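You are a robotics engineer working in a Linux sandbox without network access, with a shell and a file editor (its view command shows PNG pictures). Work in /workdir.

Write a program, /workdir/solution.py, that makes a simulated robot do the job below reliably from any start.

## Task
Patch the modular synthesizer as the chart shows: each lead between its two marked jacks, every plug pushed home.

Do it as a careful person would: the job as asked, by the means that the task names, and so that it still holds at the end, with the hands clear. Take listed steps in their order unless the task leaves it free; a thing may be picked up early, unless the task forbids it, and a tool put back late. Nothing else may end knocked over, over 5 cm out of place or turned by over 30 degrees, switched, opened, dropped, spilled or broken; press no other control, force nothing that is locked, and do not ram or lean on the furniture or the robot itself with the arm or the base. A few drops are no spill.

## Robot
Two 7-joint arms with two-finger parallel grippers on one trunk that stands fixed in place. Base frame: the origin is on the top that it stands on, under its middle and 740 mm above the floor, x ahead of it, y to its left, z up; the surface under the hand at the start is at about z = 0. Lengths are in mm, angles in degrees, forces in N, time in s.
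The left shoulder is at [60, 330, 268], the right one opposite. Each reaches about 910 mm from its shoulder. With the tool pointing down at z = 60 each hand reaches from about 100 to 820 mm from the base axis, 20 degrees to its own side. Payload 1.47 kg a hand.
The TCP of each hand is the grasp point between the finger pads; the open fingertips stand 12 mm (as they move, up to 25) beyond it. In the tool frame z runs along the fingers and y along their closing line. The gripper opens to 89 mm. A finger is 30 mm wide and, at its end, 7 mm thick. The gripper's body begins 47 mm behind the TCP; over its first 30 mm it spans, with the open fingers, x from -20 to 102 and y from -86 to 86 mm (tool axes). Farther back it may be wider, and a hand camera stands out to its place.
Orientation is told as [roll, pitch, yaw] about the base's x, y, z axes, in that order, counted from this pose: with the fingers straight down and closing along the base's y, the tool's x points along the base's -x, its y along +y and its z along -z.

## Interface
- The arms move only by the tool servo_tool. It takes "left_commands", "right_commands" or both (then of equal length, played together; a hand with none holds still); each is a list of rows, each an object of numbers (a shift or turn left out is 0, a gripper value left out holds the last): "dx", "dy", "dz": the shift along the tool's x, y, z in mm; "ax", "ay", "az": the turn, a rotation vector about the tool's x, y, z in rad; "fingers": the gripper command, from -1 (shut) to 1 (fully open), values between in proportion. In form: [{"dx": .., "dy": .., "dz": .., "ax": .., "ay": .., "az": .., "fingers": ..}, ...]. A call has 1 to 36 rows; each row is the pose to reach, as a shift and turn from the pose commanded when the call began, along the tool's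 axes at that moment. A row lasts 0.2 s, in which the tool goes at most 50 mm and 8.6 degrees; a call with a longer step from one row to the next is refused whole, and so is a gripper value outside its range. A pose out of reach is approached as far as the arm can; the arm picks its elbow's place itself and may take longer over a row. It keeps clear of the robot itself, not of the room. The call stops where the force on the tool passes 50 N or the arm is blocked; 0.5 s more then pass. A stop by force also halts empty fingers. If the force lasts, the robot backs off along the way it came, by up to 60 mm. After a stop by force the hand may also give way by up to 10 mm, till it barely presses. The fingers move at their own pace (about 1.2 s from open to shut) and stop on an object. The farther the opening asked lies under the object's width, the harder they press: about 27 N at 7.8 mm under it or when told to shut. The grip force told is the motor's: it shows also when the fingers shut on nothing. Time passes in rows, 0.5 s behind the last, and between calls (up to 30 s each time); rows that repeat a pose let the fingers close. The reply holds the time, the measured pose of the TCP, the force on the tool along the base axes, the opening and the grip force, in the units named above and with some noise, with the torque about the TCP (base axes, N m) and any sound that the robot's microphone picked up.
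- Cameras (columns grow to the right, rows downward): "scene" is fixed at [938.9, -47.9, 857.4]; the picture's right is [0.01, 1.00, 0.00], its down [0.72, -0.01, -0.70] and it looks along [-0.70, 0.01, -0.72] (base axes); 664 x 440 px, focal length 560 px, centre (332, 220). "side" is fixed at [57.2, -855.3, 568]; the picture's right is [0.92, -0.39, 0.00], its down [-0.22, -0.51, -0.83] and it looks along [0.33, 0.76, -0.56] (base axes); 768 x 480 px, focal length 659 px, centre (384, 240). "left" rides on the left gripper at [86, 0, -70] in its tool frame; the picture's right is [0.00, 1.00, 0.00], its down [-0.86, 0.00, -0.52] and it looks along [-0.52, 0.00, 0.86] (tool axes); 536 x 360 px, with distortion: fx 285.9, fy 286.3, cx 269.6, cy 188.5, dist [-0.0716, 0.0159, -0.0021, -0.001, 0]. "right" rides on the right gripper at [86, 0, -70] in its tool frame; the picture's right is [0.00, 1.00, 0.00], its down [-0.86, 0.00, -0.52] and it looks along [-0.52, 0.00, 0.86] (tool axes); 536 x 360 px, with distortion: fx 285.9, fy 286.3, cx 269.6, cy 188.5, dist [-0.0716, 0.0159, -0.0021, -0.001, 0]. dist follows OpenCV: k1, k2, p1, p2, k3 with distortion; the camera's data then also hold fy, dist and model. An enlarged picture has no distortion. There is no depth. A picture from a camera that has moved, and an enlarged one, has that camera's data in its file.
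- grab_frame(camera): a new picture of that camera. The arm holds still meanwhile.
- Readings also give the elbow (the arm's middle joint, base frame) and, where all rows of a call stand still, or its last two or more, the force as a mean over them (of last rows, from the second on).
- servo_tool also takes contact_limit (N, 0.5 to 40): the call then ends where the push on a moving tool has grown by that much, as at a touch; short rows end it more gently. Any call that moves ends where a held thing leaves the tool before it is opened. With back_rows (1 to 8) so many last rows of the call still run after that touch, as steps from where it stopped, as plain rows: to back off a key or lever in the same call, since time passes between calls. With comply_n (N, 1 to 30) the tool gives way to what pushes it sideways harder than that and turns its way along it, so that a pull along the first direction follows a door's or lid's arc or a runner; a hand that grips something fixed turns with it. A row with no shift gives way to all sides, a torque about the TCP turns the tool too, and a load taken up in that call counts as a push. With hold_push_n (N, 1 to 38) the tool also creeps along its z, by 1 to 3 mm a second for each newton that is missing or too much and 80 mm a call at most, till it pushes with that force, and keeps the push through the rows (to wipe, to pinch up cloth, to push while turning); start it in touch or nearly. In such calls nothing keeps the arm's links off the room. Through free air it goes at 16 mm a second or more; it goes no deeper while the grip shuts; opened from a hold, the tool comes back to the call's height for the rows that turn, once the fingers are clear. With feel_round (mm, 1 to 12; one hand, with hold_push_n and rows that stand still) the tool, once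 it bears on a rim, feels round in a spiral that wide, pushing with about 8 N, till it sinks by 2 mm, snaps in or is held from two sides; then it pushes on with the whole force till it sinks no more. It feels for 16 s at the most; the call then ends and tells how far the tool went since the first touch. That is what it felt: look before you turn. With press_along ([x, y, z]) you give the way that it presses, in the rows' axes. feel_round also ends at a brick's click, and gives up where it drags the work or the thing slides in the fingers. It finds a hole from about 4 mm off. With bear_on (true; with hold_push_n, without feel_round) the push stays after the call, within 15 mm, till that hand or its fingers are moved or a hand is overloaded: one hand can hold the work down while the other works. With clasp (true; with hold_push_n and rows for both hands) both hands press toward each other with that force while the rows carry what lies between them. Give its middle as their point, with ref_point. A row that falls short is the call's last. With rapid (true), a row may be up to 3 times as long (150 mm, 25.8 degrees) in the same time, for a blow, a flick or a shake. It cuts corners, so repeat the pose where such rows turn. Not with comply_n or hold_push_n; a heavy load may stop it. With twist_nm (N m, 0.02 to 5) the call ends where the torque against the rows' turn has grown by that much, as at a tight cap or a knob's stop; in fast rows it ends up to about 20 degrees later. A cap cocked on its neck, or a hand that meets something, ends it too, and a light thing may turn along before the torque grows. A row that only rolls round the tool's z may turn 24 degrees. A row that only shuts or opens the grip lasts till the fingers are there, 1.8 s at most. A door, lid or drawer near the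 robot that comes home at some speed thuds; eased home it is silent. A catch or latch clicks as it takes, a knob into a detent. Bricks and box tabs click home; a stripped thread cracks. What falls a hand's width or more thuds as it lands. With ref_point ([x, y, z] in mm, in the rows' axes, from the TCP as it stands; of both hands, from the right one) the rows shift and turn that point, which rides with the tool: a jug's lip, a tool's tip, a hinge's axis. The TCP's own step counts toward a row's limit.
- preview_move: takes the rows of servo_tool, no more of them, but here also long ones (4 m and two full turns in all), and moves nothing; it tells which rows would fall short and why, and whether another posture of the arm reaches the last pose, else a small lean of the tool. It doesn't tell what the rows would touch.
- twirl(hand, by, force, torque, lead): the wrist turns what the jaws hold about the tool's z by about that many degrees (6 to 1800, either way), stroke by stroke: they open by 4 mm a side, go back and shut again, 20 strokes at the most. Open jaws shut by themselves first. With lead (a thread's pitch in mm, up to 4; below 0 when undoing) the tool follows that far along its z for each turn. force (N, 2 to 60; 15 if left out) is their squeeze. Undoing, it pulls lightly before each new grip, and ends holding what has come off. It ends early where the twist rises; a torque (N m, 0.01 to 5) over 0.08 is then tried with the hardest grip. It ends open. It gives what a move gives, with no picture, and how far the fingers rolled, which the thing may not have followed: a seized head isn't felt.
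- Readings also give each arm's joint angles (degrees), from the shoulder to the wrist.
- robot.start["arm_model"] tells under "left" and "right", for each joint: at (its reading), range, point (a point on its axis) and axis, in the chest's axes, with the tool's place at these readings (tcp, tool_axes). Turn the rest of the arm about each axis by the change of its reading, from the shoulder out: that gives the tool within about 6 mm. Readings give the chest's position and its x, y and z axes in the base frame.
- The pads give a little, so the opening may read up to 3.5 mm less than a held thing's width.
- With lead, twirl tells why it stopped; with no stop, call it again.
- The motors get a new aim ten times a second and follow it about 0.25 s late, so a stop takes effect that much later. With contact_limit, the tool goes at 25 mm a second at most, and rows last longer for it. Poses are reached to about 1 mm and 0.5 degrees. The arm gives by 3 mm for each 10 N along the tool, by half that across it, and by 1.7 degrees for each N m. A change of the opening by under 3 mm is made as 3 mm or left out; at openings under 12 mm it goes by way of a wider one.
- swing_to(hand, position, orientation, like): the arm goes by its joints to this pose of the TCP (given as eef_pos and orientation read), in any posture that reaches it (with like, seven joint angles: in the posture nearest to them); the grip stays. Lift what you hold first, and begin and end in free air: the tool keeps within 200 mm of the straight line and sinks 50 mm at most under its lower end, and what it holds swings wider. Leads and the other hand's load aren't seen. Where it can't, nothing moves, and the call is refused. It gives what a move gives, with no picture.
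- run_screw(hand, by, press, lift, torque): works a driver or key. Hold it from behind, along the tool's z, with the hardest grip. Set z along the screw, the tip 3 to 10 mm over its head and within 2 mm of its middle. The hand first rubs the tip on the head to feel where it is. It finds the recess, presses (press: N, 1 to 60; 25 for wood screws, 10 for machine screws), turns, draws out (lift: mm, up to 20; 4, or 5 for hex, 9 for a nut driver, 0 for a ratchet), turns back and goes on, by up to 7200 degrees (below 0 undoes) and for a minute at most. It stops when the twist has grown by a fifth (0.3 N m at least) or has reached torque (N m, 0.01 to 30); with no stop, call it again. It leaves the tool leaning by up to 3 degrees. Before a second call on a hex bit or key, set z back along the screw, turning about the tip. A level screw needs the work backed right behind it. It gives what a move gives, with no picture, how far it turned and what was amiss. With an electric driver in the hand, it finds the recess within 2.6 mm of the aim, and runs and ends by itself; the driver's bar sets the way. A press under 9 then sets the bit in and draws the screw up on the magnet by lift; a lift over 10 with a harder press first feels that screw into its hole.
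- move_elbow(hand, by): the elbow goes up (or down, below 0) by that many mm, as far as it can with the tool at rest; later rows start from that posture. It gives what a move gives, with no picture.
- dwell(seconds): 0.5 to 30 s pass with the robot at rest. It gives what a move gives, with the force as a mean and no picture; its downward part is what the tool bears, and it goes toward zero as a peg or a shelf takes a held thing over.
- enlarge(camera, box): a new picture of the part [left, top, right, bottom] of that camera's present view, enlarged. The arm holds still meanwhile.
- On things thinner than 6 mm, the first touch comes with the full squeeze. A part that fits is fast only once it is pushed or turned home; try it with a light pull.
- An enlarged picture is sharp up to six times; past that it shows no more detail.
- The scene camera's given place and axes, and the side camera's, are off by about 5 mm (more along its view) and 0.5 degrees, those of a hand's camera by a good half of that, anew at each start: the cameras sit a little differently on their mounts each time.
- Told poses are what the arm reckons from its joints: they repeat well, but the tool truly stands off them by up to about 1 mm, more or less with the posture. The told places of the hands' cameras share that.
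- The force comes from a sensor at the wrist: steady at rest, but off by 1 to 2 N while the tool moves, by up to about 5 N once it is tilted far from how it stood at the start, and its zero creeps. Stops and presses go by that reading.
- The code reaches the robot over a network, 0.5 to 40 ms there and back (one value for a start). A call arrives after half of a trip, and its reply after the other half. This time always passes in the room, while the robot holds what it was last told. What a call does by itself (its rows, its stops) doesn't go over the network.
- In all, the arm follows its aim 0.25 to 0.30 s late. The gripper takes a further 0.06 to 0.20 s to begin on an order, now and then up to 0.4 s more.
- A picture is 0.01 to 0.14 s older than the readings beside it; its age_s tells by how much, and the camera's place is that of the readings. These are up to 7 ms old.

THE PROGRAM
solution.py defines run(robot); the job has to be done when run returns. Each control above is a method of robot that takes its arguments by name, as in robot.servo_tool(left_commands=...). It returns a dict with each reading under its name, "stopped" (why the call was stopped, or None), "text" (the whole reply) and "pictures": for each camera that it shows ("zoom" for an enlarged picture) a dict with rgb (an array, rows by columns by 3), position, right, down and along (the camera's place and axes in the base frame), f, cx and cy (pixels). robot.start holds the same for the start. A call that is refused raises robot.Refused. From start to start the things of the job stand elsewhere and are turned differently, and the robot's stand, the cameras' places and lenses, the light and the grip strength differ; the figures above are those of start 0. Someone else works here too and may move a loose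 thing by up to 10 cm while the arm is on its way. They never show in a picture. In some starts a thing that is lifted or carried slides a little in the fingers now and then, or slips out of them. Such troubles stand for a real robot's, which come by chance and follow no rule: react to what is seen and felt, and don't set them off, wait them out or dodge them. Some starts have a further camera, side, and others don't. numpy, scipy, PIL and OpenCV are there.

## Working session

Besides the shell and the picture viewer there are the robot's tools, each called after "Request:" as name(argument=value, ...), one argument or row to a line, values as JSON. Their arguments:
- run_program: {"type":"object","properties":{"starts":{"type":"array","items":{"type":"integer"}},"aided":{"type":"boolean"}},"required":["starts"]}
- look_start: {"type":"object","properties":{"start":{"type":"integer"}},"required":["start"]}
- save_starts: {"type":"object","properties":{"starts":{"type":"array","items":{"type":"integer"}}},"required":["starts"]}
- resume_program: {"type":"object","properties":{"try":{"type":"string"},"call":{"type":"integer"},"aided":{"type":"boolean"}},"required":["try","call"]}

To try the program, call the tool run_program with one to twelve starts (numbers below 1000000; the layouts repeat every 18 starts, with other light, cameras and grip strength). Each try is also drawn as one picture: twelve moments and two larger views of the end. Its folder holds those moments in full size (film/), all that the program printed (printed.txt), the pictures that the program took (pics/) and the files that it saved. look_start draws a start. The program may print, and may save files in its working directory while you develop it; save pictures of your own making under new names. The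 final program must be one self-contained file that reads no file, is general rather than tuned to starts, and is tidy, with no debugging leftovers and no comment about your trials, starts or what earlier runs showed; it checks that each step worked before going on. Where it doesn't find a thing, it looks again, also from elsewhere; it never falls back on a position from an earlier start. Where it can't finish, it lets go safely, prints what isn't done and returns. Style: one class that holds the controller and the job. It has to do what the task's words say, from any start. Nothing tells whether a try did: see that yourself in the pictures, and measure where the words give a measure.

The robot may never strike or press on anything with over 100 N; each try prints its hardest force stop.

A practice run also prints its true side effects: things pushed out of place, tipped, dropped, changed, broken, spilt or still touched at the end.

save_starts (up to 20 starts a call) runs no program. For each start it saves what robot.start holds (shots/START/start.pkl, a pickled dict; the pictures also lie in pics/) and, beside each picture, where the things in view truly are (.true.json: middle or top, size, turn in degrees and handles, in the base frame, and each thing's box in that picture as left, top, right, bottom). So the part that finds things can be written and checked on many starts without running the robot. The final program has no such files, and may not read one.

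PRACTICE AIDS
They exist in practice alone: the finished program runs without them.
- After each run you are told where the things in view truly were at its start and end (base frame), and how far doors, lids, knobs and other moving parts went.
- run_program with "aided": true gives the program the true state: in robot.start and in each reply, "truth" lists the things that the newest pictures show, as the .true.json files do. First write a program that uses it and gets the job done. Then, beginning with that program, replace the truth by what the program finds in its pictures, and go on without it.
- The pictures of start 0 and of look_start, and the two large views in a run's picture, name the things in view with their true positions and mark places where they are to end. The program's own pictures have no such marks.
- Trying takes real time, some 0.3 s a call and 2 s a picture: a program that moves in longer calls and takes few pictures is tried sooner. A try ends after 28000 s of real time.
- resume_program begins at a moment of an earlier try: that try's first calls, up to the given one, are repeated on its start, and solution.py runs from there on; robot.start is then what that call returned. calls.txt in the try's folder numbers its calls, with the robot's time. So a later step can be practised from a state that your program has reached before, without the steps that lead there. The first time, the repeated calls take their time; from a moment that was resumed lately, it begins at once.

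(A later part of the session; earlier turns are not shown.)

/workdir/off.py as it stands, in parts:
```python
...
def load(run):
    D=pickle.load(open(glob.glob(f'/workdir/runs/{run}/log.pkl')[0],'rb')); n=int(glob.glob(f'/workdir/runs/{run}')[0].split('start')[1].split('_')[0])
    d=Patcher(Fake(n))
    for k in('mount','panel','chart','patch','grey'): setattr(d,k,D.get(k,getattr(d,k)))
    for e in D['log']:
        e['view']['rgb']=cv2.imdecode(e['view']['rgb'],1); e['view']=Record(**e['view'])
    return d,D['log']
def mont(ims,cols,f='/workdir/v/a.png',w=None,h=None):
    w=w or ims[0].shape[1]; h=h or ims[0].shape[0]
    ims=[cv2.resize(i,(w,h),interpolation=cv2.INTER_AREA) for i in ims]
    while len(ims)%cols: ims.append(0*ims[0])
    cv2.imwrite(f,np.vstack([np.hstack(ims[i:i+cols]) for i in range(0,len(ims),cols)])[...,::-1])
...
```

```bash
cd /workdir; for s in 0 1 2 3 5 7 11 14; do echo "=== $s"; grep -E "PRESS|SEAT|ENTER|CHECK" runs/014_start$s/trace.txt | cut -c1-260; done
```

```text
=== 0
[c69 83s p24] ENTER True tries 1
[c80 92s p24] PRESS True 9.2/-0 13.0/9 16.0/8 17.3/14 17.4/21 20.2/19 23.2/20 26.2/17 29.2/16 ['heard: snap'] 30.9/22
[c84 98s p25] SEAT True ['LFO SINE 0.1']
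[c117 140s p37] ENTER True tries 1
[c126 148s p37] PRESS True 9.0/-0 14.0/5 16.7/5 17.1/13 18.9/14 23.2/10 26.0/10 ['heard: snap'] 29.3/9
[c132 152s p38] SEAT True ['FILTER CUTOFF nan']
[c191 228s p57] ENTER True tries 1
[c200 235s p57] PRESS True 8.6/1 13.8/8 15.5/10 15.5/19 19.9/16 23.0/15 27.2/12 ['heard: snap'] 29.3/13
[c204 241s p58] SEAT True ['OSC RAMP nan']
[c250 301s p71] ENTER True tries 1
[c263 312s p71] PRESS False 8.7/1 14.4/6 17.0/8 17.7/11 18.8/14 19.9/19 24.4/15 25.5/19 26.5/24 26.9/27 27.0/30 27.0/30 27.2/32
[c276 328s p71] PRESS False 3.3/-2 12.3/2 16.3/3 18.8/5 20.8/7 21.9/11 23.4/13 25.0/18 26.3/21
[c280 334s p72] SEAT False ['FILTER IN 3.9']
[c315 379s p78] PRESS False 25.1/-1 25.1/4 25.1/11 25.1/18 26.9/21 26.9/25 27.8/27 28.4/27 31.0/26 31.0/28
[c328 393s p78] PRESS False 3.4/-1 13.7/2 16.4/2 18.8/3 20.2/6 22.1/8 23.7/12 24.3/18 24.8/23
[c333 400s p79] SEAT False ['FILTER IN 3.3']
[c367 436s p85] PRESS False 25.0/1 25.1/8 25.0/16 25.0/23 25.7/27 26.9/27 28.6/27 29.1/27 30.9/27 32.7/26 34.4/26
[c381 453s p85] PRESS False 1.8/-0 12.5/1 16.1/1 18.4/2 19.6/7 20.4/12 21.3/16 21.9/23 21.9/28 22.3/35
[c386 460s p86] SEAT True ['FILTER IN nan']
[c437 521s p104] ENTER True tries 1
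[c448 530s p104] PRESS True 9.4/-1 13.1/5 16.5/4 18.8/6 19.4/11 20.2/18 22.3/19 25.3/17 27.9/19 ['heard: snap'] 31.7/15
[c452 536s p105] SEAT True ['AMP LEVEL nan']
[c522 629s p123] ENTER True tries 1
[c531 637s p123] PRESS True 8.6/-0 14.9/4 17.8/4 19.3/10 21.3/13 24.3/12 26.8/12 ['heard: snap'] 29.9/12
[c535 643s p124] SEAT True ['AMP IN 0.3']
[c570 684s p136] ENTER True tries 1
[c580 693s p136] PRESS True 9.0/-1 14.1/5 17.2/4 19.1/7 19.9/13 22.3/14 25.0/14 28.4/14 ['heard: snap'] 31.1/16
[c585 700s p137] SEAT True ['ENV OUT 0.1']
[c623 750s p149] ENTER True tries 1
[c632 759s p149] PRESS True 9.1/-1 15.0/2 18.1/2 20.0/4 21.4/9 25.0/8 27.4/8 ['heard: snap'] 30.9/8
[c636 764s p150] SEAT True ['FILTER OUT -0.1']
[c660 806s p157] CHECK left ['LFO SINE 0.7', 'FILTER CUTOFF 0.5', 'OSC RAMP 0.1', 'FILTER IN 2.7', 'FILTER IN nan', 'FILTER IN 3.1']
[c675 825s p163] CHECK right ['AMP LEVEL 0.1', 'AMP IN -0.3', 'ENV OUT -0.1', 'FILTER OUT nan', 'FILTER OUT -0.9']
[c718 891s p172] PRESS False 23.4/4 23.3/13 23.5/20 23.4/24 23.6/29 23.6/31
[c733 908s p172] PRESS False 3.0/-1 14.8/-1 17.3/-1 20.4/-1 23.2/1 24.0/6 24.0/13 24.0/19 24.0/27 25.1/31 25.5/34
[c737 913s p173] SEAT False ['FILTER IN 6.9']
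[c778 963s p182] PRESS False 21.0/3 21.0/8 21.1/13 21.2/20 21.3/24 23.4/24 24.5/25 25.6/25
[c789 976s p182] PRESS False 4.6/-2 15.5/-2 18.0/-1 21.2/-1 23.8/-1 24.6/4 25.0/7
[c793 982s p183] SEAT True ['FILTER IN 1.1']
[c812 1004s p190] CHECK left ['LFO SINE 0.5', 'FILTER CUTOFF 0.1', 'OSC RAMP 0.1', 'FILTER IN nan', 'FILTER IN 3.5']
[c826 1023s p196] CHECK right ['AMP LEVEL 0.1', 'AMP IN -0.3', 'ENV OUT -0.1', 'FILTER OUT nan', 'FILTER OUT -0.9']
[c867 1079s p205] PRESS False 25.0/0 25.0/7 25.1/14 25.0/22 25.2/27 25.7/28 25.7/31 26.2/32
[c880 1094s p205] PRESS False 2.0/-1 12.5/-1 16.0/-1 17.8/1 19.3/5 20.7/10 21.5/14 22.3/20 22.6/25
[c885 1101s p206] SEAT True ['FILTER IN nan']
[c904 1124s p213] CHECK left ['LFO SINE 0.3', 'FILTER CUTOFF 0.5', 'OSC RAMP 0.1', 'FILTER IN nan', 'FILTER IN 3.1']
[c918 1141s p219] CHECK right ['AMP LEVEL 0.3', 'AMP IN -0.1', 'ENV OUT -0.1', 'FILTER OUT nan', 'FILTER OUT -0.7']
[c999 1252s p241] PRESS False 26.0/-1 26.0/7 26.0/14 26.0/22 26.6/26 27.8/27 28.5/26 28.7/30
[c1013 1268s p241] PRESS False 2.3/-2 12.6/-0 15.5/-0 17.7/2 19.6/5 21.3/7 22.4/13 23.3/18 24.3/21 24.9/27
[c1017 1273s p242] SEAT False ['FILTER IN 3.3']
[c1055 1317s p251] PRESS False 24.9/-0 25.0/9 25.0/16 25.0/24 25.1/28 25.1/26 25.2/32
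[c1067 1333s p251] PRESS False 1.2/-1 11.8/-1 15.4/-1 19.7/-1 22.2/-1 24.3/1 24.9/7 27.5/9 34.1/-0
[c1071 1338s p252] SEAT True ['FILTER IN nan']
[c1094 1378s p259] CHECK left ['LFO SINE 0.9', 'FILTER CUTOFF 0.1', 'OSC RAMP 0.3', 'FILTER IN 3.5', 'FILTER IN nan']
[c1108 1397s p265] CHECK right ['AMP LEVEL 0.1', 'AMP IN -0.1', 'ENV OUT -0.1', 'FILTER OUT nan', 'FILTER OUT -0.7']
[c1148 1447s p274] PRESS False 24.8/0 24.8/8 24.8/15 25.1/20 25.4/25 25.7/26 25.7/29 25.8/31
[c1161 1461s p274] PRESS False 3.2/-2 14.1/-1 16.7/-2 19.7/-1 22.5/-1 25.5/-1 28.4/-0 30.6/4 32.2/6 34.5/7
[c1165 1467s p275] SEAT False ['FILTER IN 8.3']
[c1207 1521s p284] PRESS False 19.7/-2 19.7/6 19.8/12 20.0/19 20.1/24 20.2/29
[c1220 1535s p284] PRESS False 3.1/-2 14.3/-0 15.9/0 18.8/1 20.3/4 22.2/7 23.0/12 23.5/16 24.7/22
[c1225 1542s p285] SEAT False ['FILTER IN 2.9']
[c1417 1819s p345] CHECK left ['LFO SINE 0.1', 'FILTER CUTOFF 0.1', 'OSC RAMP 0.3']
[c1430 1837s p351] CHECK right ['AMP LEVEL 0.3', 'AMP IN -0.3', 'ENV OUT -0.1', 'FILTER OUT nan', 'FILTER OUT -0.9']
=== 1
[c70 80s p24] ENTER True tries 1
[c79 88s p24] PRESS True 8.6/-0 15.2/4 17.1/8 18.2/13 19.2/17 23.0/13 26.4/13 ['heard: snap'] 29.2/14
[c83 94s p25] SEAT True ['LFO SINE 0.1']
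[c117 137s p37] ENTER True tries 1
[c127 146s p37] PRESS True 9.0/0 14.6/4 17.3/5 17.3/14 17.7/18 20.0/19 26.0/10 28.7/12 ['heard: snap'] 30.6/14
[c131 152s p38] SEAT True ['FILTER CUTOFF -0.1']
[c168 196s p50] ENTER True tries 1
[c177 205s p50] PRESS True 8.9/2 15.2/6 16.7/8 18.0/13 19.9/16 23.1/14 26.9/13 ['heard: snap'] 29.4/14
[c181 211s p51] SEAT True ['OSC RAMP nan']
[c229 272s p68] ENTER True tries 1
[c238 280s p68] PRESS True 8.9/-0 15.0/4 17.5/5 19.0/9 21.2/12 24.1/12 27.0/12 ['heard: snap'] 29.5/11
[c242 286s p69] SEAT True ['AMP LEVEL -0.1']
[c281 333s p82] ENTER True tries 1
[c291 342s p82] PRESS True 8.8/-0 14.1/5 16.9/5 18.2/10 19.3/14 21.0/17 24.4/16 27.3/16 ['heard: snap'] 30.0/16
[c295 348s p83] SEAT True ['ENV OUT 0.1']
[c332 391s p95] ENTER True tries 1
[c341 399s p95] PRESS True 9.0/-0 14.5/4 17.3/4 18.7/9 19.6/14 22.7/14 26.2/14 ['heard: snap'] 29.3/14
[c345 405s p96] SEAT True ['AMP IN 0.1']
[c380 450s p107] ENTER True tries 1
[c397 464s p107] PRESS False 9.1/0 13.8/4 16.8/5 18.3/8 18.5/14 20.0/18 24.6/15 25.6/19 26.2/25 26.8/28 27.5/29 28.3/29 28.9/29 31.9/26 32.8/28 33.7/28 34.7/28
[c410 480s p107] PRESS False 17.2/-0 19.3/0 21.6/2 23.6/5 25.9/7 32.2/1 32.3/6 32.2/12 33.8/16 36.1/18
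[c416 486s p108] SEAT True ['FILTER OUT nan']
[c437 509s p117] CHECK left ['LFO SINE 0.5', 'FILTER CUTOFF 0.1', 'OSC RAMP 0.3']
[c452 529s p124] CHECK right ['AMP LEVEL 0.1', 'ENV OUT 0.1', 'AMP IN 0.3', 'FILTER OUT nan', 'FILTER OUT 5.3']
[c494 584s p133] PRESS False 23.8/-0 23.8/8 23.8/15 23.9/21 24.5/25 24.7/27 25.6/28 27.0/28 27.4/30 28.3/31
[c507 599s p133] PRESS False 3.6/0 13.2/3 16.5/2 18.3/5 20.1/8 21.8/10 22.4/14 23.2/21 23.7/25
[c512 606s p134] SEAT True ['FILTER OUT nan']
[c560 675s p149] ENTER True tries 1
[c571 685s p149] PRESS True 8.9/1 13.8/6 17.1/6 18.1/10 18.8/16 20.0/22 22.2/19 25.9/19 28.5/18 ['heard: snap'] 30.7/20
[c575 691s p150] SEAT True ['FILTER IN -0.1']
[c586 703s p154] CHECK left ['LFO SINE 0.3', 'FILTER CUTOFF 0.1', 'OSC RAMP 0.3', 'FILTER IN 0.1']
[c601 724s p161] CHECK right ['AMP LEVEL 0.1', 'ENV OUT 0.1', 'AMP IN 0.1', 'FILTER OUT nan', 'FILTER OUT 3.9']
[c673 820s p179] PRESS False 24.8/0 24.9/8 24.9/16 24.9/22 24.9/27 25.2/31 25.5/33
[c688 838s p179] PRESS False 1.6/0 11.5/4 16.5/3 18.8/4 20.5/7 22.1/9 23.5/13 24.4/18 26.0/21 27.1/26 27.4/32
[c692 844s p180] SEAT False ['FILTER OUT 3.9']
[c737 904s p189] PRESS False 24.5/3 24.5/12 24.5/17 24.8/24 25.0/29 25.4/31 28.7/27 29.2/30 30.5/31 31.6/32 33.0/30 33.8/30 34.3/32
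[c741 910s p189] PRESS False 37.9/2
[c746 915s p190] SEAT False ['FILTER OUT inf']
[c812 999s p212] PRESS True 25.8/-0 25.8/7 26.1/13 26.8/17 27.8/22 ['heard: snap'] 30.4/20
[c816 1004s p213] SEAT True ['FILTER OUT nan']
[c827 1016s p217] CHECK left ['LFO SINE 0.3', 'FILTER CUTOFF 0.3', 'OSC RAMP 0.3', 'FILTER IN 0.1']
[c843 1038s p224] CHECK right ['AMP LEVEL -0.1', 'ENV OUT -0.1', 'AMP IN 0.1', 'FILTER OUT nan']
=== 2
[c71 80s p24] ENTER True tries 1
[c81 89s p24] PRESS True 8.9/-0 13.6/5 17.1/5 18.3/9 18.9/13 19.7/19 23.8/16 26.8/15 ['heard: snap'] 29.8/16
[c85 95s p25] SEAT True ['OSC RAMP 0.1']
[c131 148s p41] ENTER True tries 3
[c142 158s p41] PRESS True 9.6/0 12.5/8 16.2/7 17.7/10 19.0/16 20.1/21 20.4/24 25.0/18 27.8/18 ['heard: snap'] 30.4/18
[c146 164s p42] SEAT True ['FILTER IN 0.1']
[c183 211s p53] ENTER True tries 1
[c192 219s p53] PRESS True 8.5/-0 15.1/3 17.7/4 19.8/9 22.1/9 25.0/9 27.7/9 ['heard: snap'] 30.2/11
[c196 225s p54] SEAT True ['LFO SINE 0.1']
[c234 271s p67] ENTER True tries 1
[c244 279s p67] PRESS True 9.1/0 13.1/7 15.8/6 16.8/13 16.8/19 20.6/15 23.9/15 27.3/15 ['heard: snap'] 30.6/13
[c248 285s p68] SEAT True ['FILTER CUTOFF nan']
[c298 345s p85] ENTER True tries 1
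[c308 353s p85] PRESS True 8.8/-1 14.4/4 17.1/4 18.1/10 19.0/17 20.1/21 24.4/15 27.2/15 ['heard: snap'] 30.4/14
[c312 358s p86] SEAT True ['AMP LEVEL 0.1']
[c387 452s p107] ENTER True tries 3
[c396 460s p107] PRESS True 9.0/1 14.6/5 17.3/6 17.9/13 20.0/13 24.7/10 26.9/11 ['heard: snap'] 30.3/10
[c400 466s p108] SEAT True ['ENV OUT 0.1']
[c436 514s p119] ENTER True tries 1
[c445 522s p119] PRESS True 8.9/-1 14.8/3 17.4/5 18.2/10 19.4/15 23.9/12 26.4/11 ['heard: snap'] 29.6/11
[c449 527s p120] SEAT True ['AMP IN 0.1']
[c542 666s p143] ENTER True tries 1
[c553 676s p143] PRESS False 9.0/-0 14.0/3 16.7/5 18.2/7 19.9/9 22.2/9 24.6/12 25.4/15 25.8/21 26.3/25
[c568 692s p143] PRESS False 4.3/-1 15.9/-0 18.3/-1 21.7/-1 24.6/-1 26.7/2 27.5/5 28.4/9 28.6/16 28.8/20 29.4/28
[c573 698s p144] SEAT False ['FILTER OUT 4.9']
[c609 745s p150] PRESS False 25.5/-0 25.6/8 26.0/13 26.6/21 27.8/23 29.5/24 31.6/24 32.2/26 33.1/28 33.9/30 34.3/32
[c613 750s p150] PRESS False 38.0/-1
[c618 756s p151] SEAT False ['FILTER OUT 5.1']
[c649 794s p157] PRESS True 25.2/0 25.3/9 27.5/10 28.4/15 ['heard: snap'] 28.9/20
[c654 800s p158] SEAT True ['FILTER OUT nan']
[c679 828s p162] CHECK left ['OSC RAMP 0.5', 'FILTER IN 0.3', 'LFO SINE 0.7', 'FILTER CUTOFF 0.7']
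[c716 877s p168] CHECK right ['AMP LEVEL nan', 'ENV OUT -0.3', 'AMP IN 0.1', 'FILTER OUT nan', 'AMP LEVEL -0.3', 'FILTER OUT 1.3']
=== 3
[c69 88s p24] ENTER True tries 1
[c85 102s p24] PRESS False 9.0/-0 14.3/4 17.4/4 18.4/9 19.2/14 20.4/19 25.8/12 27.0/17 27.7/23 28.7/26 28.5/30 28.5/30 30.4/28 31.6/29 32.8/29 35.3/26
[c100 120s p24] PRESS False 2.1/-0 13.2/0 15.8/1 18.5/2 20.5/4 22.5/6 24.1/9 25.5/12 26.9/16 28.8/20 30.5/24
[c105 127s p25] SEAT False ['LFO SINE 3.9']
[c135 162s p31] PRESS False 26.5/0 26.4/8 26.5/15 26.6/22 27.4/25 29.6/24 29.7/29 29.7/31 29.9/33
[c149 180s p31] PRESS False 2.3/0 12.0/4 16.7/3 19.4/3 20.9/6 22.3/10 23.2/14 23.9/19 25.5/23 26.4/28
[c153 185s p32] SEAT True ['LFO SINE nan']
[c193 237s p45] ENTER True tries 1
[c203 246s p45] PRESS True 9.2/-0 14.2/3 17.2/3 17.5/6 19.5/9 22.4/9 25.4/9 28.0/9 ['heard: snap'] 30.0/10
[c207 252s p46] SEAT True ['FILTER CUTOFF 0.1']
[c244 300s p57] ENTER True tries 1
[c253 309s p57] PRESS True 8.9/-0 14.9/3 17.3/4 19.0/7 19.9/13 24.3/10 27.1/10 ['heard: snap'] 29.7/10
[c257 314s p58] SEAT True ['OSC RAMP 0.3']
[c307 379s p75] ENTER True tries 1
[c316 387s p75] PRESS True 8.9/0 14.3/5 17.0/6 17.9/13 18.7/18 22.0/18 24.7/17 ['heard: snap'] 28.4/16
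[c320 392s p76] SEAT True ['AMP LEVEL 0.1']
[c356 436s p87] ENTER True tries 1
[c365 444s p87] PRESS True 8.9/-0 15.1/3 17.2/5 19.3/10 21.5/10 24.7/10 27.0/10 ['heard: snap'] 29.6/12
[c369 449s p88] SEAT True ['ENV OUT -0.1']
[c407 501s p99] ENTER True tries 1
[c416 509s p99] PRESS True 9.4/0 15.0/3 17.0/4 18.8/10 21.6/10 24.8/9 27.8/9 ['heard: snap'] 29.8/12
[c420 514s p100] SEAT True ['AMP IN 0.1']
[c487 607s p117] ENTER True tries 1
[c496 616s p117] PRESS True 8.8/0 15.4/4 16.9/6 18.9/10 21.7/10 25.2/9 28.0/10 ['heard: snap'] 29.8/12
[c500 621s p118] SEAT True ['FILTER OUT -0.1']
[c530 653s p132] CHECK left ['LFO SINE 4.9', 'FILTER CUTOFF 18.7', 'OSC RAMP -0.1', 'LFO SINE 5.1', 'FILTER CUTOFF nan', 'LFO SINE nan', 'FILTER CUTOFF -0.7']
[c539 664s p136] CHECK right ['AMP LEVEL 0.1', 'ENV OUT 0.1', 'AMP IN -0.1', 'FILTER OUT -0.1']
[c574 709s p145] PRESS True 24.7/-0 25.0/7 26.2/10 ['heard: snap'] 29.2/11
[c578 715s p146] SEAT True ['LFO SINE 0.1']
[c637 789s p169] CHECK left ['FILTER CUTOFF 18.9', 'OSC RAMP -0.1', 'LFO SINE 0.3', 'FILTER CUTOFF nan', 'FILTER CUTOFF -0.7']
[c646 800s p173] CHECK right ['AMP LEVEL 0.1', 'ENV OUT 0.1', 'AMP IN -0.1', 'FILTER OUT -0.1']
[c837 1079s p224] ENTER True tries 1
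[c846 1087s p224] PRESS True 8.2/0 14.2/5 16.7/4 18.5/8 20.2/10 23.6/8 27.0/8 ['heard: snap'] 30.1/8
[c851 1093s p225] SEAT True ['FILTER IN -0.1']
[c865 1112s p230] CHECK left ['FILTER CUTOFF 0.1', 'OSC RAMP 0.1', 'LFO SINE 0.1', 'FILTER IN nan', 'FILTER IN -0.1']
[c874 1125s p234] CHECK right ['AMP LEVEL 0.1', 'ENV OUT -0.1', 'AMP IN -0.1', 'FILTER OUT -0.1']
=== 5
[c78 94s p26] ENTER True tries 3
[c87 103s p26] PRESS True 8.6/0 11.9/13 12.0/24 19.3/12 20.3/19 24.3/14 27.0/14 ['heard: snap'] 29.8/13
[c91 109s p27] SEAT True ['LFO SINE -0.1']
[c142 170s p42] ENTER True tries 5
[c153 180s p42] PRESS False 8.2/-0 9.4/18 13.0/23 22.3/7 23.2/13 24.0/17 25.3/20 27.0/21 29.4/22 30.5/22 36.7/14
[c159 189s p42] PRESS False -0.6/1 4.2/14
[c164 197s p43] SEAT True ['FILTER CUTOFF nan']
[c285 354s p86] ENTER True tries 1
[c295 363s p86] PRESS True 9.3/-1 14.3/3 17.3/4 18.7/7 19.4/12 20.6/17 25.5/12 28.2/12 ['heard: snap'] 31.2/13
[c299 369s p87] SEAT True ['AMP LEVEL 0.3']
[c337 415s p99] ENTER True tries 2
[c347 424s p99] PRESS True 8.8/-1 14.1/4 16.8/5 18.8/8 19.9/13 20.8/18 25.0/15 27.8/15 ['heard: snap'] 30.4/15
[c351 430s p100] SEAT True ['ENV OUT 0.1']
[c386 477s p112] ENTER True tries 1
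[c396 486s p112] PRESS True 8.6/-1 13.1/8 17.5/4 18.6/10 19.8/15 20.4/21 24.0/17 27.3/17 ['heard: snap'] 30.3/15
[c400 492s p113] SEAT True ['AMP IN 0.3']
[c443 546s p126] ENTER True tries 1
[c454 556s p126] PRESS True 8.7/-0 13.7/5 16.8/6 18.8/8 19.4/14 20.1/20 21.1/23 24.8/16 28.1/18 ['heard: snap'] 31.0/17
[c458 562s p127] SEAT True ['FILTER OUT 0.3']
[c488 598s p141] CHECK left ['LFO SINE nan', 'FILTER CUTOFF 4.1', 'FILTER CUTOFF nan', 'LFO SINE -0.3', 'FILTER CUTOFF 5.1']
[c497 608s p145] CHECK right ['AMP LEVEL 0.1', 'ENV OUT -0.1', 'AMP IN 0.3', 'FILTER OUT -0.1']
[c533 657s p154] PRESS True 24.2/-0 24.2/7 24.2/12 25.2/17 ['heard: snap'] 28.5/15
[c537 663s p155] SEAT True ['FILTER CUTOFF 0.1']
[c662 828s p192] ENTER True tries 3
[c671 836s p192] PRESS True 9.4/1 14.3/4 16.3/7 16.9/13 17.9/17 23.4/12 25.7/13 ['heard: snap'] 28.8/13
[c675 842s p193] SEAT True ['OSC RAMP -0.1']
[c817 1027s p239] ENTER True tries 1
[c826 1035s p239] PRESS True 8.4/2 14.6/6 16.5/10 17.1/16 18.0/20 20.1/19 23.7/17 ['heard: snap'] 27.4/17
[c830 1041s p240] SEAT True ['FILTER IN 0.1']
[c853 1065s p250] CHECK left ['LFO SINE nan', 'FILTER CUTOFF 2.3', 'OSC RAMP nan', 'FILTER IN 0.3', 'FILTER CUTOFF nan', 'OSC RAMP 0.7', 'FILTER CUTOFF -0.5']
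[c862 1075s p254] CHECK right ['AMP LEVEL 0.1', 'ENV OUT -0.1', 'AMP IN 0.1', 'FILTER OUT 0.1']
=== 7
[c70 82s p24] ENTER True tries 1
[c79 90s p24] PRESS True 8.8/-1 15.2/2 17.9/3 19.9/6 22.3/8 25.1/8 28.2/8 ['heard: snap'] 30.6/9
[c83 96s p25] SEAT True ['LFO SINE 0.1']
[c117 139s p36] ENTER True tries 1
[c127 148s p36] PRESS True 9.1/-0 12.4/8 17.4/4 17.6/9 19.1/14 20.3/19 25.4/13 28.6/12 ['heard: snap'] 30.9/13
[c131 154s p37] SEAT True ['FILTER CUTOFF nan']
[c168 201s p48] ENTER True tries 1
[c177 209s p48] PRESS True 8.8/-0 15.4/3 17.8/4 19.6/8 20.2/12 24.3/10 26.8/10 ['heard: snap'] 30.4/10
[c181 214s p49] SEAT True ['OSC RAMP 0.1']
[c247 307s p67] ENTER True tries 1
[c260 318s p67] PRESS False 8.7/0 12.8/8 16.8/7 18.2/10 19.2/16 19.9/21 20.4/26 23.5/20 25.8/20 26.9/26 27.2/28 27.5/30 27.5/32
[c267 328s p67] PRESS False 2.8/-1 11.1/4 16.0/4
[c271 333s p68] SEAT True ['FILTER IN nan']
[c323 399s p86] ENTER True tries 1
[c332 407s p86] PRESS True 8.8/0 14.5/4 17.3/4 18.7/9 20.0/13 22.9/14 26.5/12 ['heard: snap'] 29.2/13
[c336 413s p87] SEAT True ['AMP LEVEL 0.1']
[c374 461s p99] ENTER True tries 1
[c384 470s p99] PRESS True 8.9/0 14.1/5 17.0/4 17.7/11 19.4/16 20.1/20 25.4/14 28.3/13 ['heard: snap'] 30.8/16
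[c388 476s p100] SEAT True ['ENV OUT 0.1']
[c424 518s p113] ENTER True tries 1
[c433 527s p113] PRESS True 9.2/-0 14.9/3 17.2/4 18.8/9 20.1/14 24.5/10 27.5/10 ['heard: snap'] 29.9/12
[c437 532s p114] SEAT True ['AMP IN 0.3']
[c477 582s p127] ENTER True tries 1
[c491 594s p127] PRESS True 8.8/1 14.0/8 16.0/9 18.2/12 19.3/16 20.1/20 22.0/22 23.4/24 24.9/27 25.2/27 26.3/29 26.3/30 ['heard: snap'] 28.7/28
[c497 601s p128] SEAT True ['FILTER OUT nan']
[c519 639s p135] CHECK left ['LFO SINE 0.3', 'FILTER CUTOFF 0.1', 'OSC RAMP 0.3', 'FILTER IN 3.3', 'FILTER IN nan']
[c528 651s p139] CHECK right ['AMP LEVEL -0.3', 'ENV OUT -0.3', 'AMP IN 0.3', 'FILTER OUT 1.3']
[c570 701s p148] PRESS False 26.1/-0 26.1/7 26.1/14 26.1/21 27.3/25 28.0/25 29.9/25 32.5/25 33.8/25 36.5/25
[c584 717s p148] PRESS False 2.1/-0 13.1/0 15.9/0 18.8/1 19.7/6 20.6/9 21.1/15 21.5/20 22.1/26 22.6/33
[c589 724s p149] SEAT True ['FILTER IN nan']
[c608 746s p156] CHECK left ['LFO SINE 0.3', 'FILTER CUTOFF 0.1', 'OSC RAMP 0.3', 'FILTER IN 2.9', 'FILTER IN nan']
[c622 765s p162] CHECK right ['AMP LEVEL -0.3', 'ENV OUT -0.3', 'AMP IN 0.3', 'FILTER OUT 1.5', 'FILTER OUT nan', 'FILTER OUT 0.1']
[c658 810s p171] PRESS False 26.4/-1 26.6/7 26.5/14 26.6/19 26.8/23
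[c672 827s p171] PRESS False 2.9/-1 14.6/-1 17.3/-1 20.6/-1 23.3/-0 25.0/2 25.3/8 25.5/14 25.4/20 25.6/25
[c677 834s p172] SEAT True ['FILTER IN nan']
[c696 856s p179] CHECK left ['LFO SINE 0.5', 'FILTER CUTOFF 0.1', 'OSC RAMP 0.3', 'FILTER IN 3.3', 'FILTER IN nan']
[c710 875s p185] CHECK right ['AMP LEVEL -0.3', 'ENV OUT -0.5', 'AMP IN 0.3', 'FILTER OUT 1.7', 'FILTER OUT nan', 'FILTER OUT 0.1']
[c747 921s p194] PRESS False 26.1/-0 26.2/8 26.2/13 26.2/20 26.2/22
[c761 938s p194] PRESS False 3.3/-0 13.9/-0 17.4/-0 19.8/-0 22.7/0 24.0/5 24.3/10 24.5/15 24.9/20 25.2/27
[c765 943s p195] SEAT False ['FILTER IN 3.9']
[c956 1191s p250] PRESS False 26.2/-0 26.1/7 26.2/13 26.3/20 26.2/24 27.7/24 29.2/25 30.9/26 32.7/24
[c969 1208s p250] PRESS False 3.0/-1 12.1/3 15.8/3 19.5/3 21.6/4 23.3/7 24.2/11 24.3/19 24.4/24
[c974 1215s p251] SEAT True ['FILTER IN nan']
[c992 1236s p258] CHECK left ['LFO SINE 0.1', 'FILTER CUTOFF 0.1', 'OSC RAMP 0.7', 'FILTER IN 3.3', 'FILTER IN 3.5', 'FILTER IN nan']
[c1001 1246s p262] CHECK right ['AMP LEVEL -0.3', 'ENV OUT -0.3', 'AMP IN 0.3', 'FILTER OUT 1.3']
[c1042 1305s p271] PRESS True 26.6/-0 26.6/5 26.8/13 26.9/20 27.0/28 27.9/28 28.5/29 ['heard: snap'] 29.2/30
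[c1046 1311s p272] SEAT True ['FILTER IN nan']
[c1065 1334s p279] CHECK left ['LFO SINE -0.1', 'FILTER CUTOFF 0.1', 'OSC RAMP 0.5', 'FILTER IN 1.5', 'FILTER IN nan']
[c1079 1352s p285] CHECK right ['AMP LEVEL -0.3', 'ENV OUT -0.1', 'AMP IN 0.3', 'FILTER OUT 1.5', 'FILTER OUT nan', 'FILTER OUT 0.1']
=== 11
[c70 82s p24] ENTER True tries 1
[c79 91s p24] PRESS True 8.9/1 14.5/5 16.9/7 19.6/12 21.4/12 24.3/12 26.8/12 ['heard: snap'] 29.9/12
[c83 96s p25] SEAT True ['LFO SINE 0.1']
[c117 138s p36] ENTER True tries 1
[c127 146s p36] PRESS True 8.6/0 13.9/7 16.7/9 17.6/14 18.5/20 19.6/23 23.7/18 26.5/18 ['heard: snap'] 29.8/18
[c131 152s p37] SEAT True ['FILTER CUTOFF -0.1']
[c187 222s p56] ENTER True tries 1
[c200 233s p56] PRESS False 9.1/1 13.9/7 17.0/6 18.1/12 18.9/18 20.1/23 22.2/23 24.6/23 27.3/23 29.0/23 31.3/23 33.7/23 36.2/20
[c209 247s p56] PRESS False -0.9/-3 9.2/1 15.0/3 17.3/4 19.3/6
[c213 252s p57] SEAT False ['OSC RAMP 7.5']
[c242 286s p63] PRESS True 21.8/1 21.8/10 22.0/18 24.1/19 27.4/18 ['heard: snap'] 29.7/18
[c246 291s p64] SEAT True ['OSC RAMP -0.1']
[c280 330s p75] ENTER True tries 1
[c289 339s p75] PRESS True 8.6/-0 15.3/4 17.3/6 18.6/11 20.3/13 23.4/13 26.8/13 ['heard: snap'] 29.6/13
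[c293 345s p76] SEAT True ['FILTER IN 0.1']
[c342 404s p93] ENTER True tries 1
[c352 414s p93] PRESS True 9.0/1 13.9/6 17.0/5 18.1/10 19.8/16 22.8/14 25.9/14 28.2/15 ['heard: snap'] 30.2/20
[c356 419s p94] SEAT True ['AMP LEVEL 0.1']
[c393 463s p105] ENTER True tries 1
[c402 471s p105] PRESS True 8.9/1 14.7/5 17.3/6 18.4/10 20.6/12 24.1/12 26.9/12 ['heard: snap'] 29.4/13
[c406 477s p106] SEAT True ['ENV OUT 0.1']
[c446 536s p117] ENTER True tries 1
[c456 546s p117] PRESS True 8.9/1 13.9/5 17.4/6 18.5/10 20.0/14 22.4/15 25.3/13 28.7/13 ['heard: snap'] 30.3/18
[c460 552s p118] SEAT True ['AMP IN -0.1']
[c495 599s p129] ENTER True tries 1
[c505 608s p129] PRESS True 8.8/1 14.0/5 17.1/6 18.1/10 18.8/14 19.7/19 25.1/13 27.9/13 ['heard: snap'] 30.1/14
[c509 614s p130] SEAT True ['FILTER OUT -0.1']
[c519 626s p134] CHECK left ['LFO SINE 0.7', 'FILTER CUTOFF -0.1', 'OSC RAMP 0.3', 'FILTER IN -0.1']
[c533 646s p140] CHECK right ['AMP LEVEL -0.3', 'ENV OUT -0.1', 'AMP IN 0.1', 'FILTER OUT nan', 'FILTER OUT -0.3']
=== 14
[c70 86s p24] ENTER True tries 1
[c80 96s p24] PRESS True 9.0/-0 14.9/4 17.7/5 19.0/9 20.7/15 24.0/13 26.4/14 28.6/15 ['heard: snap'] 30.8/17
[c84 101s p25] SEAT True ['LFO SINE 0.1']
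[c119 144s p36] ENTER True tries 1
[c129 154s p36] PRESS True 9.5/0 13.7/5 16.0/5 18.8/7 19.7/12 20.8/18 23.6/17 27.2/16 ['heard: snap'] 30.6/15
[c133 160s p37] SEAT True ['OSC RAMP 0.1']
[c181 214s p51] ENTER True tries 2
[c191 224s p51] PRESS True 7.9/1 14.6/7 17.9/5 18.4/13 19.8/15 21.8/18 25.1/17 27.7/17 ['heard: snap'] 30.8/17
[c195 230s p52] SEAT True ['FILTER IN 0.1']
[c230 275s p64] ENTER True tries 1
[c241 286s p64] PRESS True 8.8/0 14.3/4 16.9/4 18.4/10 19.6/12 20.6/17 23.2/17 27.1/16 29.5/16 ['heard: snap'] 31.4/19
[c247 292s p65] SEAT True ['FILTER CUTOFF nan']
[c298 354s p82] ENTER True tries 1
[c307 362s p82] PRESS True 9.4/0 14.4/3 17.4/3 19.5/8 20.9/12 24.5/9 27.9/9 ['heard: snap'] 30.8/10
[c311 368s p83] SEAT True ['AMP LEVEL 0.1']
[c375 463s p101] ENTER True tries 1
[c385 472s p101] PRESS True 8.9/0 14.7/5 17.4/5 18.8/11 19.4/16 20.7/22 24.7/16 28.5/15 ['heard: snap'] 30.7/16
[c389 478s p102] SEAT True ['AMP IN 0.3']
[c502 652s p127] ENTER True tries 1
[c513 663s p127] PRESS True 8.9/0 14.0/5 16.7/5 18.9/9 19.7/13 20.6/16 21.0/21 25.0/18 27.7/18 ['heard: snap'] 30.9/15
[c517 669s p128] SEAT True ['ENV OUT nan']
[c556 724s p140] ENTER True tries 1
[c566 734s p140] PRESS True 8.9/0 14.6/4 17.3/4 18.3/10 19.7/13 20.6/19 25.5/13 28.1/12 ['heard: snap'] 30.7/14
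[c570 740s p141] SEAT True ['FILTER OUT nan']
[c582 763s p145] CHECK left ['LFO SINE 0.7', 'OSC RAMP -0.1', 'FILTER IN -0.3', 'FILTER CUTOFF 0.3']
[c590 775s p149] CHECK right ['AMP LEVEL -0.3', 'AMP IN -0.1', 'ENV OUT -0.1', 'FILTER OUT -0.1']
```

```bash
cd /workdir; cat h3.py; cat off.py | head -60; grep -n "" runs/014_start3/trace.txt | sed -n 1,45p | cut -c1-220
```

```text
from off import *
d,L=load(sys.argv[1])
ids=[int(a) for a in sys.argv[3:]]
mont([L[i]['view'].rgb for i in ids],int(sys.argv[2]),w=536,h=358)
for i in ids: print(i,L[i]['tag'],L[i]['n'],L[i]['pose'][0],[ (t['name'][0],t['centre'],t.get('tilt')) for t in L[i]['truth'] if 'plug' in t['name']])
import glob,pickle,sys
exec(''.join(open(f).read() for f in sorted(glob.glob('/workdir/src/[0-8]*.py'))))
np.set_printoptions(precision=1, suppress=True, linewidth=200)
class Fake:
    class Refused(Exception): pass
    def __init__(s,n): s.start=pickle.load(open(f'/workdir/shots/{n%18}/start.pkl','rb'))
def load(run):
    D=pickle.load(open(glob.glob(f'/workdir/runs/{run}/log.pkl')[0],'rb')); n=int(glob.glob(f'/workdir/runs/{run}')[0].split('start')[1].split('_')[0])
    d=Patcher(Fake(n))
    for k in('mount','panel','chart','patch','grey'): setattr(d,k,D.get(k,getattr(d,k)))
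    for e in D['log']:
        e['view']['rgb']=cv2.imdecode(e['view']['rgb'],1); e['view']=Record(**e['view'])
    return d,D['log']
def mont(ims,cols,f='/workdir/v/a.png',w=None,h=None):
    w=w or ims[0].shape[1]; h=h or ims[0].shape[0]
    ims=[cv2.resize(i,(w,h),interpolation=cv2.INTER_AREA) for i in ims]
    while len(ims)%cols: ims.append(0*ims[0])
    cv2.imwrite(f,np.vstack([np.hstack(ims[i:i+cols]) for i in range(0,len(ims),cols)])[...,::-1])
RGB=dict(zip(COLOURS,([255,0,0],[60,120,255],[255,255,0],[0,255,0])))
def top(d,side=True):
    im=np.zeros((560,700,3),np.uint8)
    f=lambda p:np.stack([350-p[...,1]/2,330-p[...,0]/2],-1).astype(int)
    g=lambda p:np.stack([350-p[...,1]/2,540-p[...,2]/2],-1).astype(int)
    cv2.rectangle(im,tuple(f(d.on_panel([92,214,0])).tolist()),tuple(f(d.on_panel([-92,-214,0])).tolist()),(90,90,90))
    for c,P in d.cords.items():
        for q in (f(P),g(P)): im[q[:,1].clip(0,559),q[:,0].clip(0,699)]=RGB[c]
    for p in d.loose:
        for h in(f,g): cv2.line(im,tuple(h(p.tip).tolist()),tuple(h(p.tip-53*p.axis).tolist()),(255,255,255))
    return im
def cmp(p,truth):
    T=[t for t in truth if t['name']==p.colour+' patch plug']; c=p.tip-36*p.axis
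    if not T: return 'no truth'
    t=min(T,key=lambda t:np.linalg.norm(c-t['centre']))
    az=np.degrees(np.arctan2(p.axis[1],p.axis[0]))
    return '%s %.2f d%s az%.0f dyaw%.0f el%.0f(%s)'%(p.colour,p.score,c-t['centre'],az,(az+90-t['yaw']+90)%180-90,np.degrees(np.arcsin(p.axis[2])),t.get('tilt'))
1:[c18 18s p7] cal right True [-0.2  3.  -4.9  0.1 -0.4  0.1] [350.7 -90.2  51.7   0.1] [525.7 -10.8   1.1]
2:[c34 37s p13] cal left True [ 1.2 -0.9 -1.  -0.   0.  -0. ] [350.5 -89.5  52.2   0. ] [525.7 -10.8   1.1]
3:[c50 57s p19] SURVEY left r(308 162 7) az197 el0 s0.99; r(292 206 7) az198 el0 s0.75; b(212 291 7) az156 el0 s0.97; b(231 334 7) az158 el0 s0.96; g(162 -345 7) az177 el0 s0.99; g(167 -396 7) az180 el0 s0.85
4:[c51 57s p19] PLAN b(231 334 7) az158 el0 s0.96 -> LFO SINE slant 45 behind 0 side [0.  0.1 1. ] J(64 13 -56 136 3 82 157) cost 3.3 nos 0 4s
5:[c54 67s p20]  inspect b(231 336 7) az157 el-0 s0.77
6:[c56 70s p21]  inspect b(231 335 8) az157 el-0 s0.79
7:[c57 72s p21]   touch lower take (294 312 30) (0 -1 1)
8:[c61 78s p22]  measure True [31.2  1.3 63.7] slant 46.1 s0.75 w 15.6 F (0 0 -0)
9:[c65 83s p23]  measure True [31.5  0.2 63.9] slant 45.7 s0.69 w 16.1 F (1 -0 -0)
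10:[c65 83s p23] CARRY 264 (62 18 -2 109 -24 93 -27) snag 0
11:[c69 88s p24] ENTER True tries 1
12:[c85 102s p24] PRESS False 9.0/-0 14.3/4 17.4/4 18.4/9 19.2/14 20.4/19 25.8/12 27.0/17 27.7/23 28.7/26 28.5/30 28.5/30 30.4/28 31.6/29 32.8/29 35.3/26
13:[c85 102s p24] !! no snap LFO SINE 32
14:[c100 120s p24] PRESS False 2.1/-0 13.2/0 15.8/1 18.5/2 20.5/4 22.5/6 24.1/9 25.5/12 26.9/16 28.8/20 30.5/24
15:[c100 120s p24] !! no snap LFO SINE 42
16:[c105 127s p25] SEAT False ['LFO SINE 3.9']
17:[c106 127s p25] !! seat failed ['LFO SINE 3.9']
18:[c119 139s p31] SURVEY left r(306 164 7) az193 el0 s0.99; r(294 208 7) az197 el0 s0.99; b(337 78 27) az180 el-90 s1.00; b(187 293 7) az132 el0 s0.96; g(161 -345 7) az177 el0 s0.99; g(167 -394 7) az178 el0 s0.78
19:[c120 139s p31] PLAN b(337 78 27) az180 el-90 s1.00 -> LFO SINE slant 36 behind 0 side [0.9 0.5 0. ] J(20 18 -3 118 28 72 31) cost -19.9 nos 0 4s
20:[c135 162s p31] PRESS False 26.5/0 26.4/8 26.5/15 26.6/22 27.4/25 29.6/24 29.7/29 29.7/31 29.9/33
21:[c135 162s p31] !! no snap LFO SINE 32
22:[c149 180s p31] !! STOP servo_tool stopped in row 1 (left hand): the held thing left the tool; the commanded pose is now the measured one
23:[c149 180s p31] PRESS False 2.3/0 12.0/4 16.7/3 19.4/3 20.9/6 22.3/10 23.2/14 23.9/19 25.5/23 26.4/28
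24:[c149 180s p31] !! no snap LFO SINE 42
25:[c153 185s p32] SEAT True ['LFO SINE nan']
26:[c167 199s p38] SURVEY left r(294 208 7) az197 el0 s0.99; r(307 164 7) az193 el0 s0.99; b(188 294 7) az131 el0 s0.95; g(161 -346 7) az178 el0 s1.00; g(167 -393 7) az177 el0 s0.83
27:[c168 199s p38] PLAN b(188 294 7) az131 el0 s0.95 -> FILTER CUTOFF slant 54 behind 0 side [0.1 0.1 1. ] J(-0 -10 31 151 -2 73 158) cost -14.8 nos 0 4s
28:[c171 210s p39]  inspect b(192 292 2) az129 el-8 s0.80
29:[c172 210s p39] PLAN b(192 292 2) az129 el-8 s1.00 -> FILTER CUTOFF slant 45 behind 0 side [0.  0.2 1. ] J(7 -10 24 152 -4 74 158) cost -15.8 nos 0 2s
30:[c174 212s p40]  inspect b(191 292 2) az129 el-9 s0.81
31:[c176 214s p41]  inspect b(191 292 2) az129 el-10 s0.81
32:[c178 216s p42]  inspect b(191 292 2) az130 el-10 s0.80
33:[c181 221s p43]  measure True [32.2  0.1 62.4] slant 45.5 s0.85 w 16.3 F (0 -0 -0)
34:[c185 224s p43]   REFUSED swing_to it found no way there; nothing moved
35:[c189 231s p44]  measure True [33.5 -0.  61.6] slant 45.7 s0.86 w 16.3 F (0 -0 -0)
36:[c189 231s p44] CARRY 144 (51 4 29 146 79 -32 136) snag 0
37:[c193 237s p45] ENTER True tries 1
38:[c203 246s p45] PRESS True 9.2/-0 14.2/3 17.2/3 17.5/6 19.5/9 22.4/9 25.4/9 28.0/9 ['heard: snap'] 30.0/10
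39:[c207 252s p46] SEAT True ['FILTER CUTOFF 0.1']
40:[c222 269s p52] SURVEY left r(294 207 7) az198 el0 s1.00; r(307 164 7) az194 el0 s0.98; y(242 -428 7) az166 el0 s0.60; g(161 -345 7) az176 el0 s1.00; g(168 -395 7) az179 el0 s0.78
41:[c223 269s p52] PLAN r(294 207 7) az198 el0 s1.00 -> OSC RAMP slant 45 behind 0 side [ 0.  -0.1  1. ] J(5 18 5 121 13 84 -156) cost 6.3 nos 0 3s
42:[c226 276s p53]  inspect r(293 208 8) az197 el1 s0.82
43:[c228 279s p54]  inspect r(293 208 7) az197 el1 s0.83
44:[c229 281s p54]   touch lower take (358 226 30) (1 0 1)
45:[c233 286s p55]  measure True [30.1 -0.2 64.6] slant 44.1 s0.82 w 15.6 F (0 0 -0)
```

```bash
cd /workdir; cat > q1.py <<'E'
from off import *
ims=[]
for a in sys.argv[2:]:
    run,i=a.split(':'); d,L=load(run)
    for k in i.split(','):
        e=L[int(k)]; im=e['view'].rgb.copy(); cv2.putText(im,f'{run}:{k} {e["tag"]}',(5,20),0,0.6,(255,255,255),2); ims.append(im)
mont(ims,int(sys.argv[1]),w=536,h=358)
E
python3 q1.py 3 014_start3:23,24,31 014_start0:70,71,78 014_start1:106,107,133
```

```text
(no output)
```

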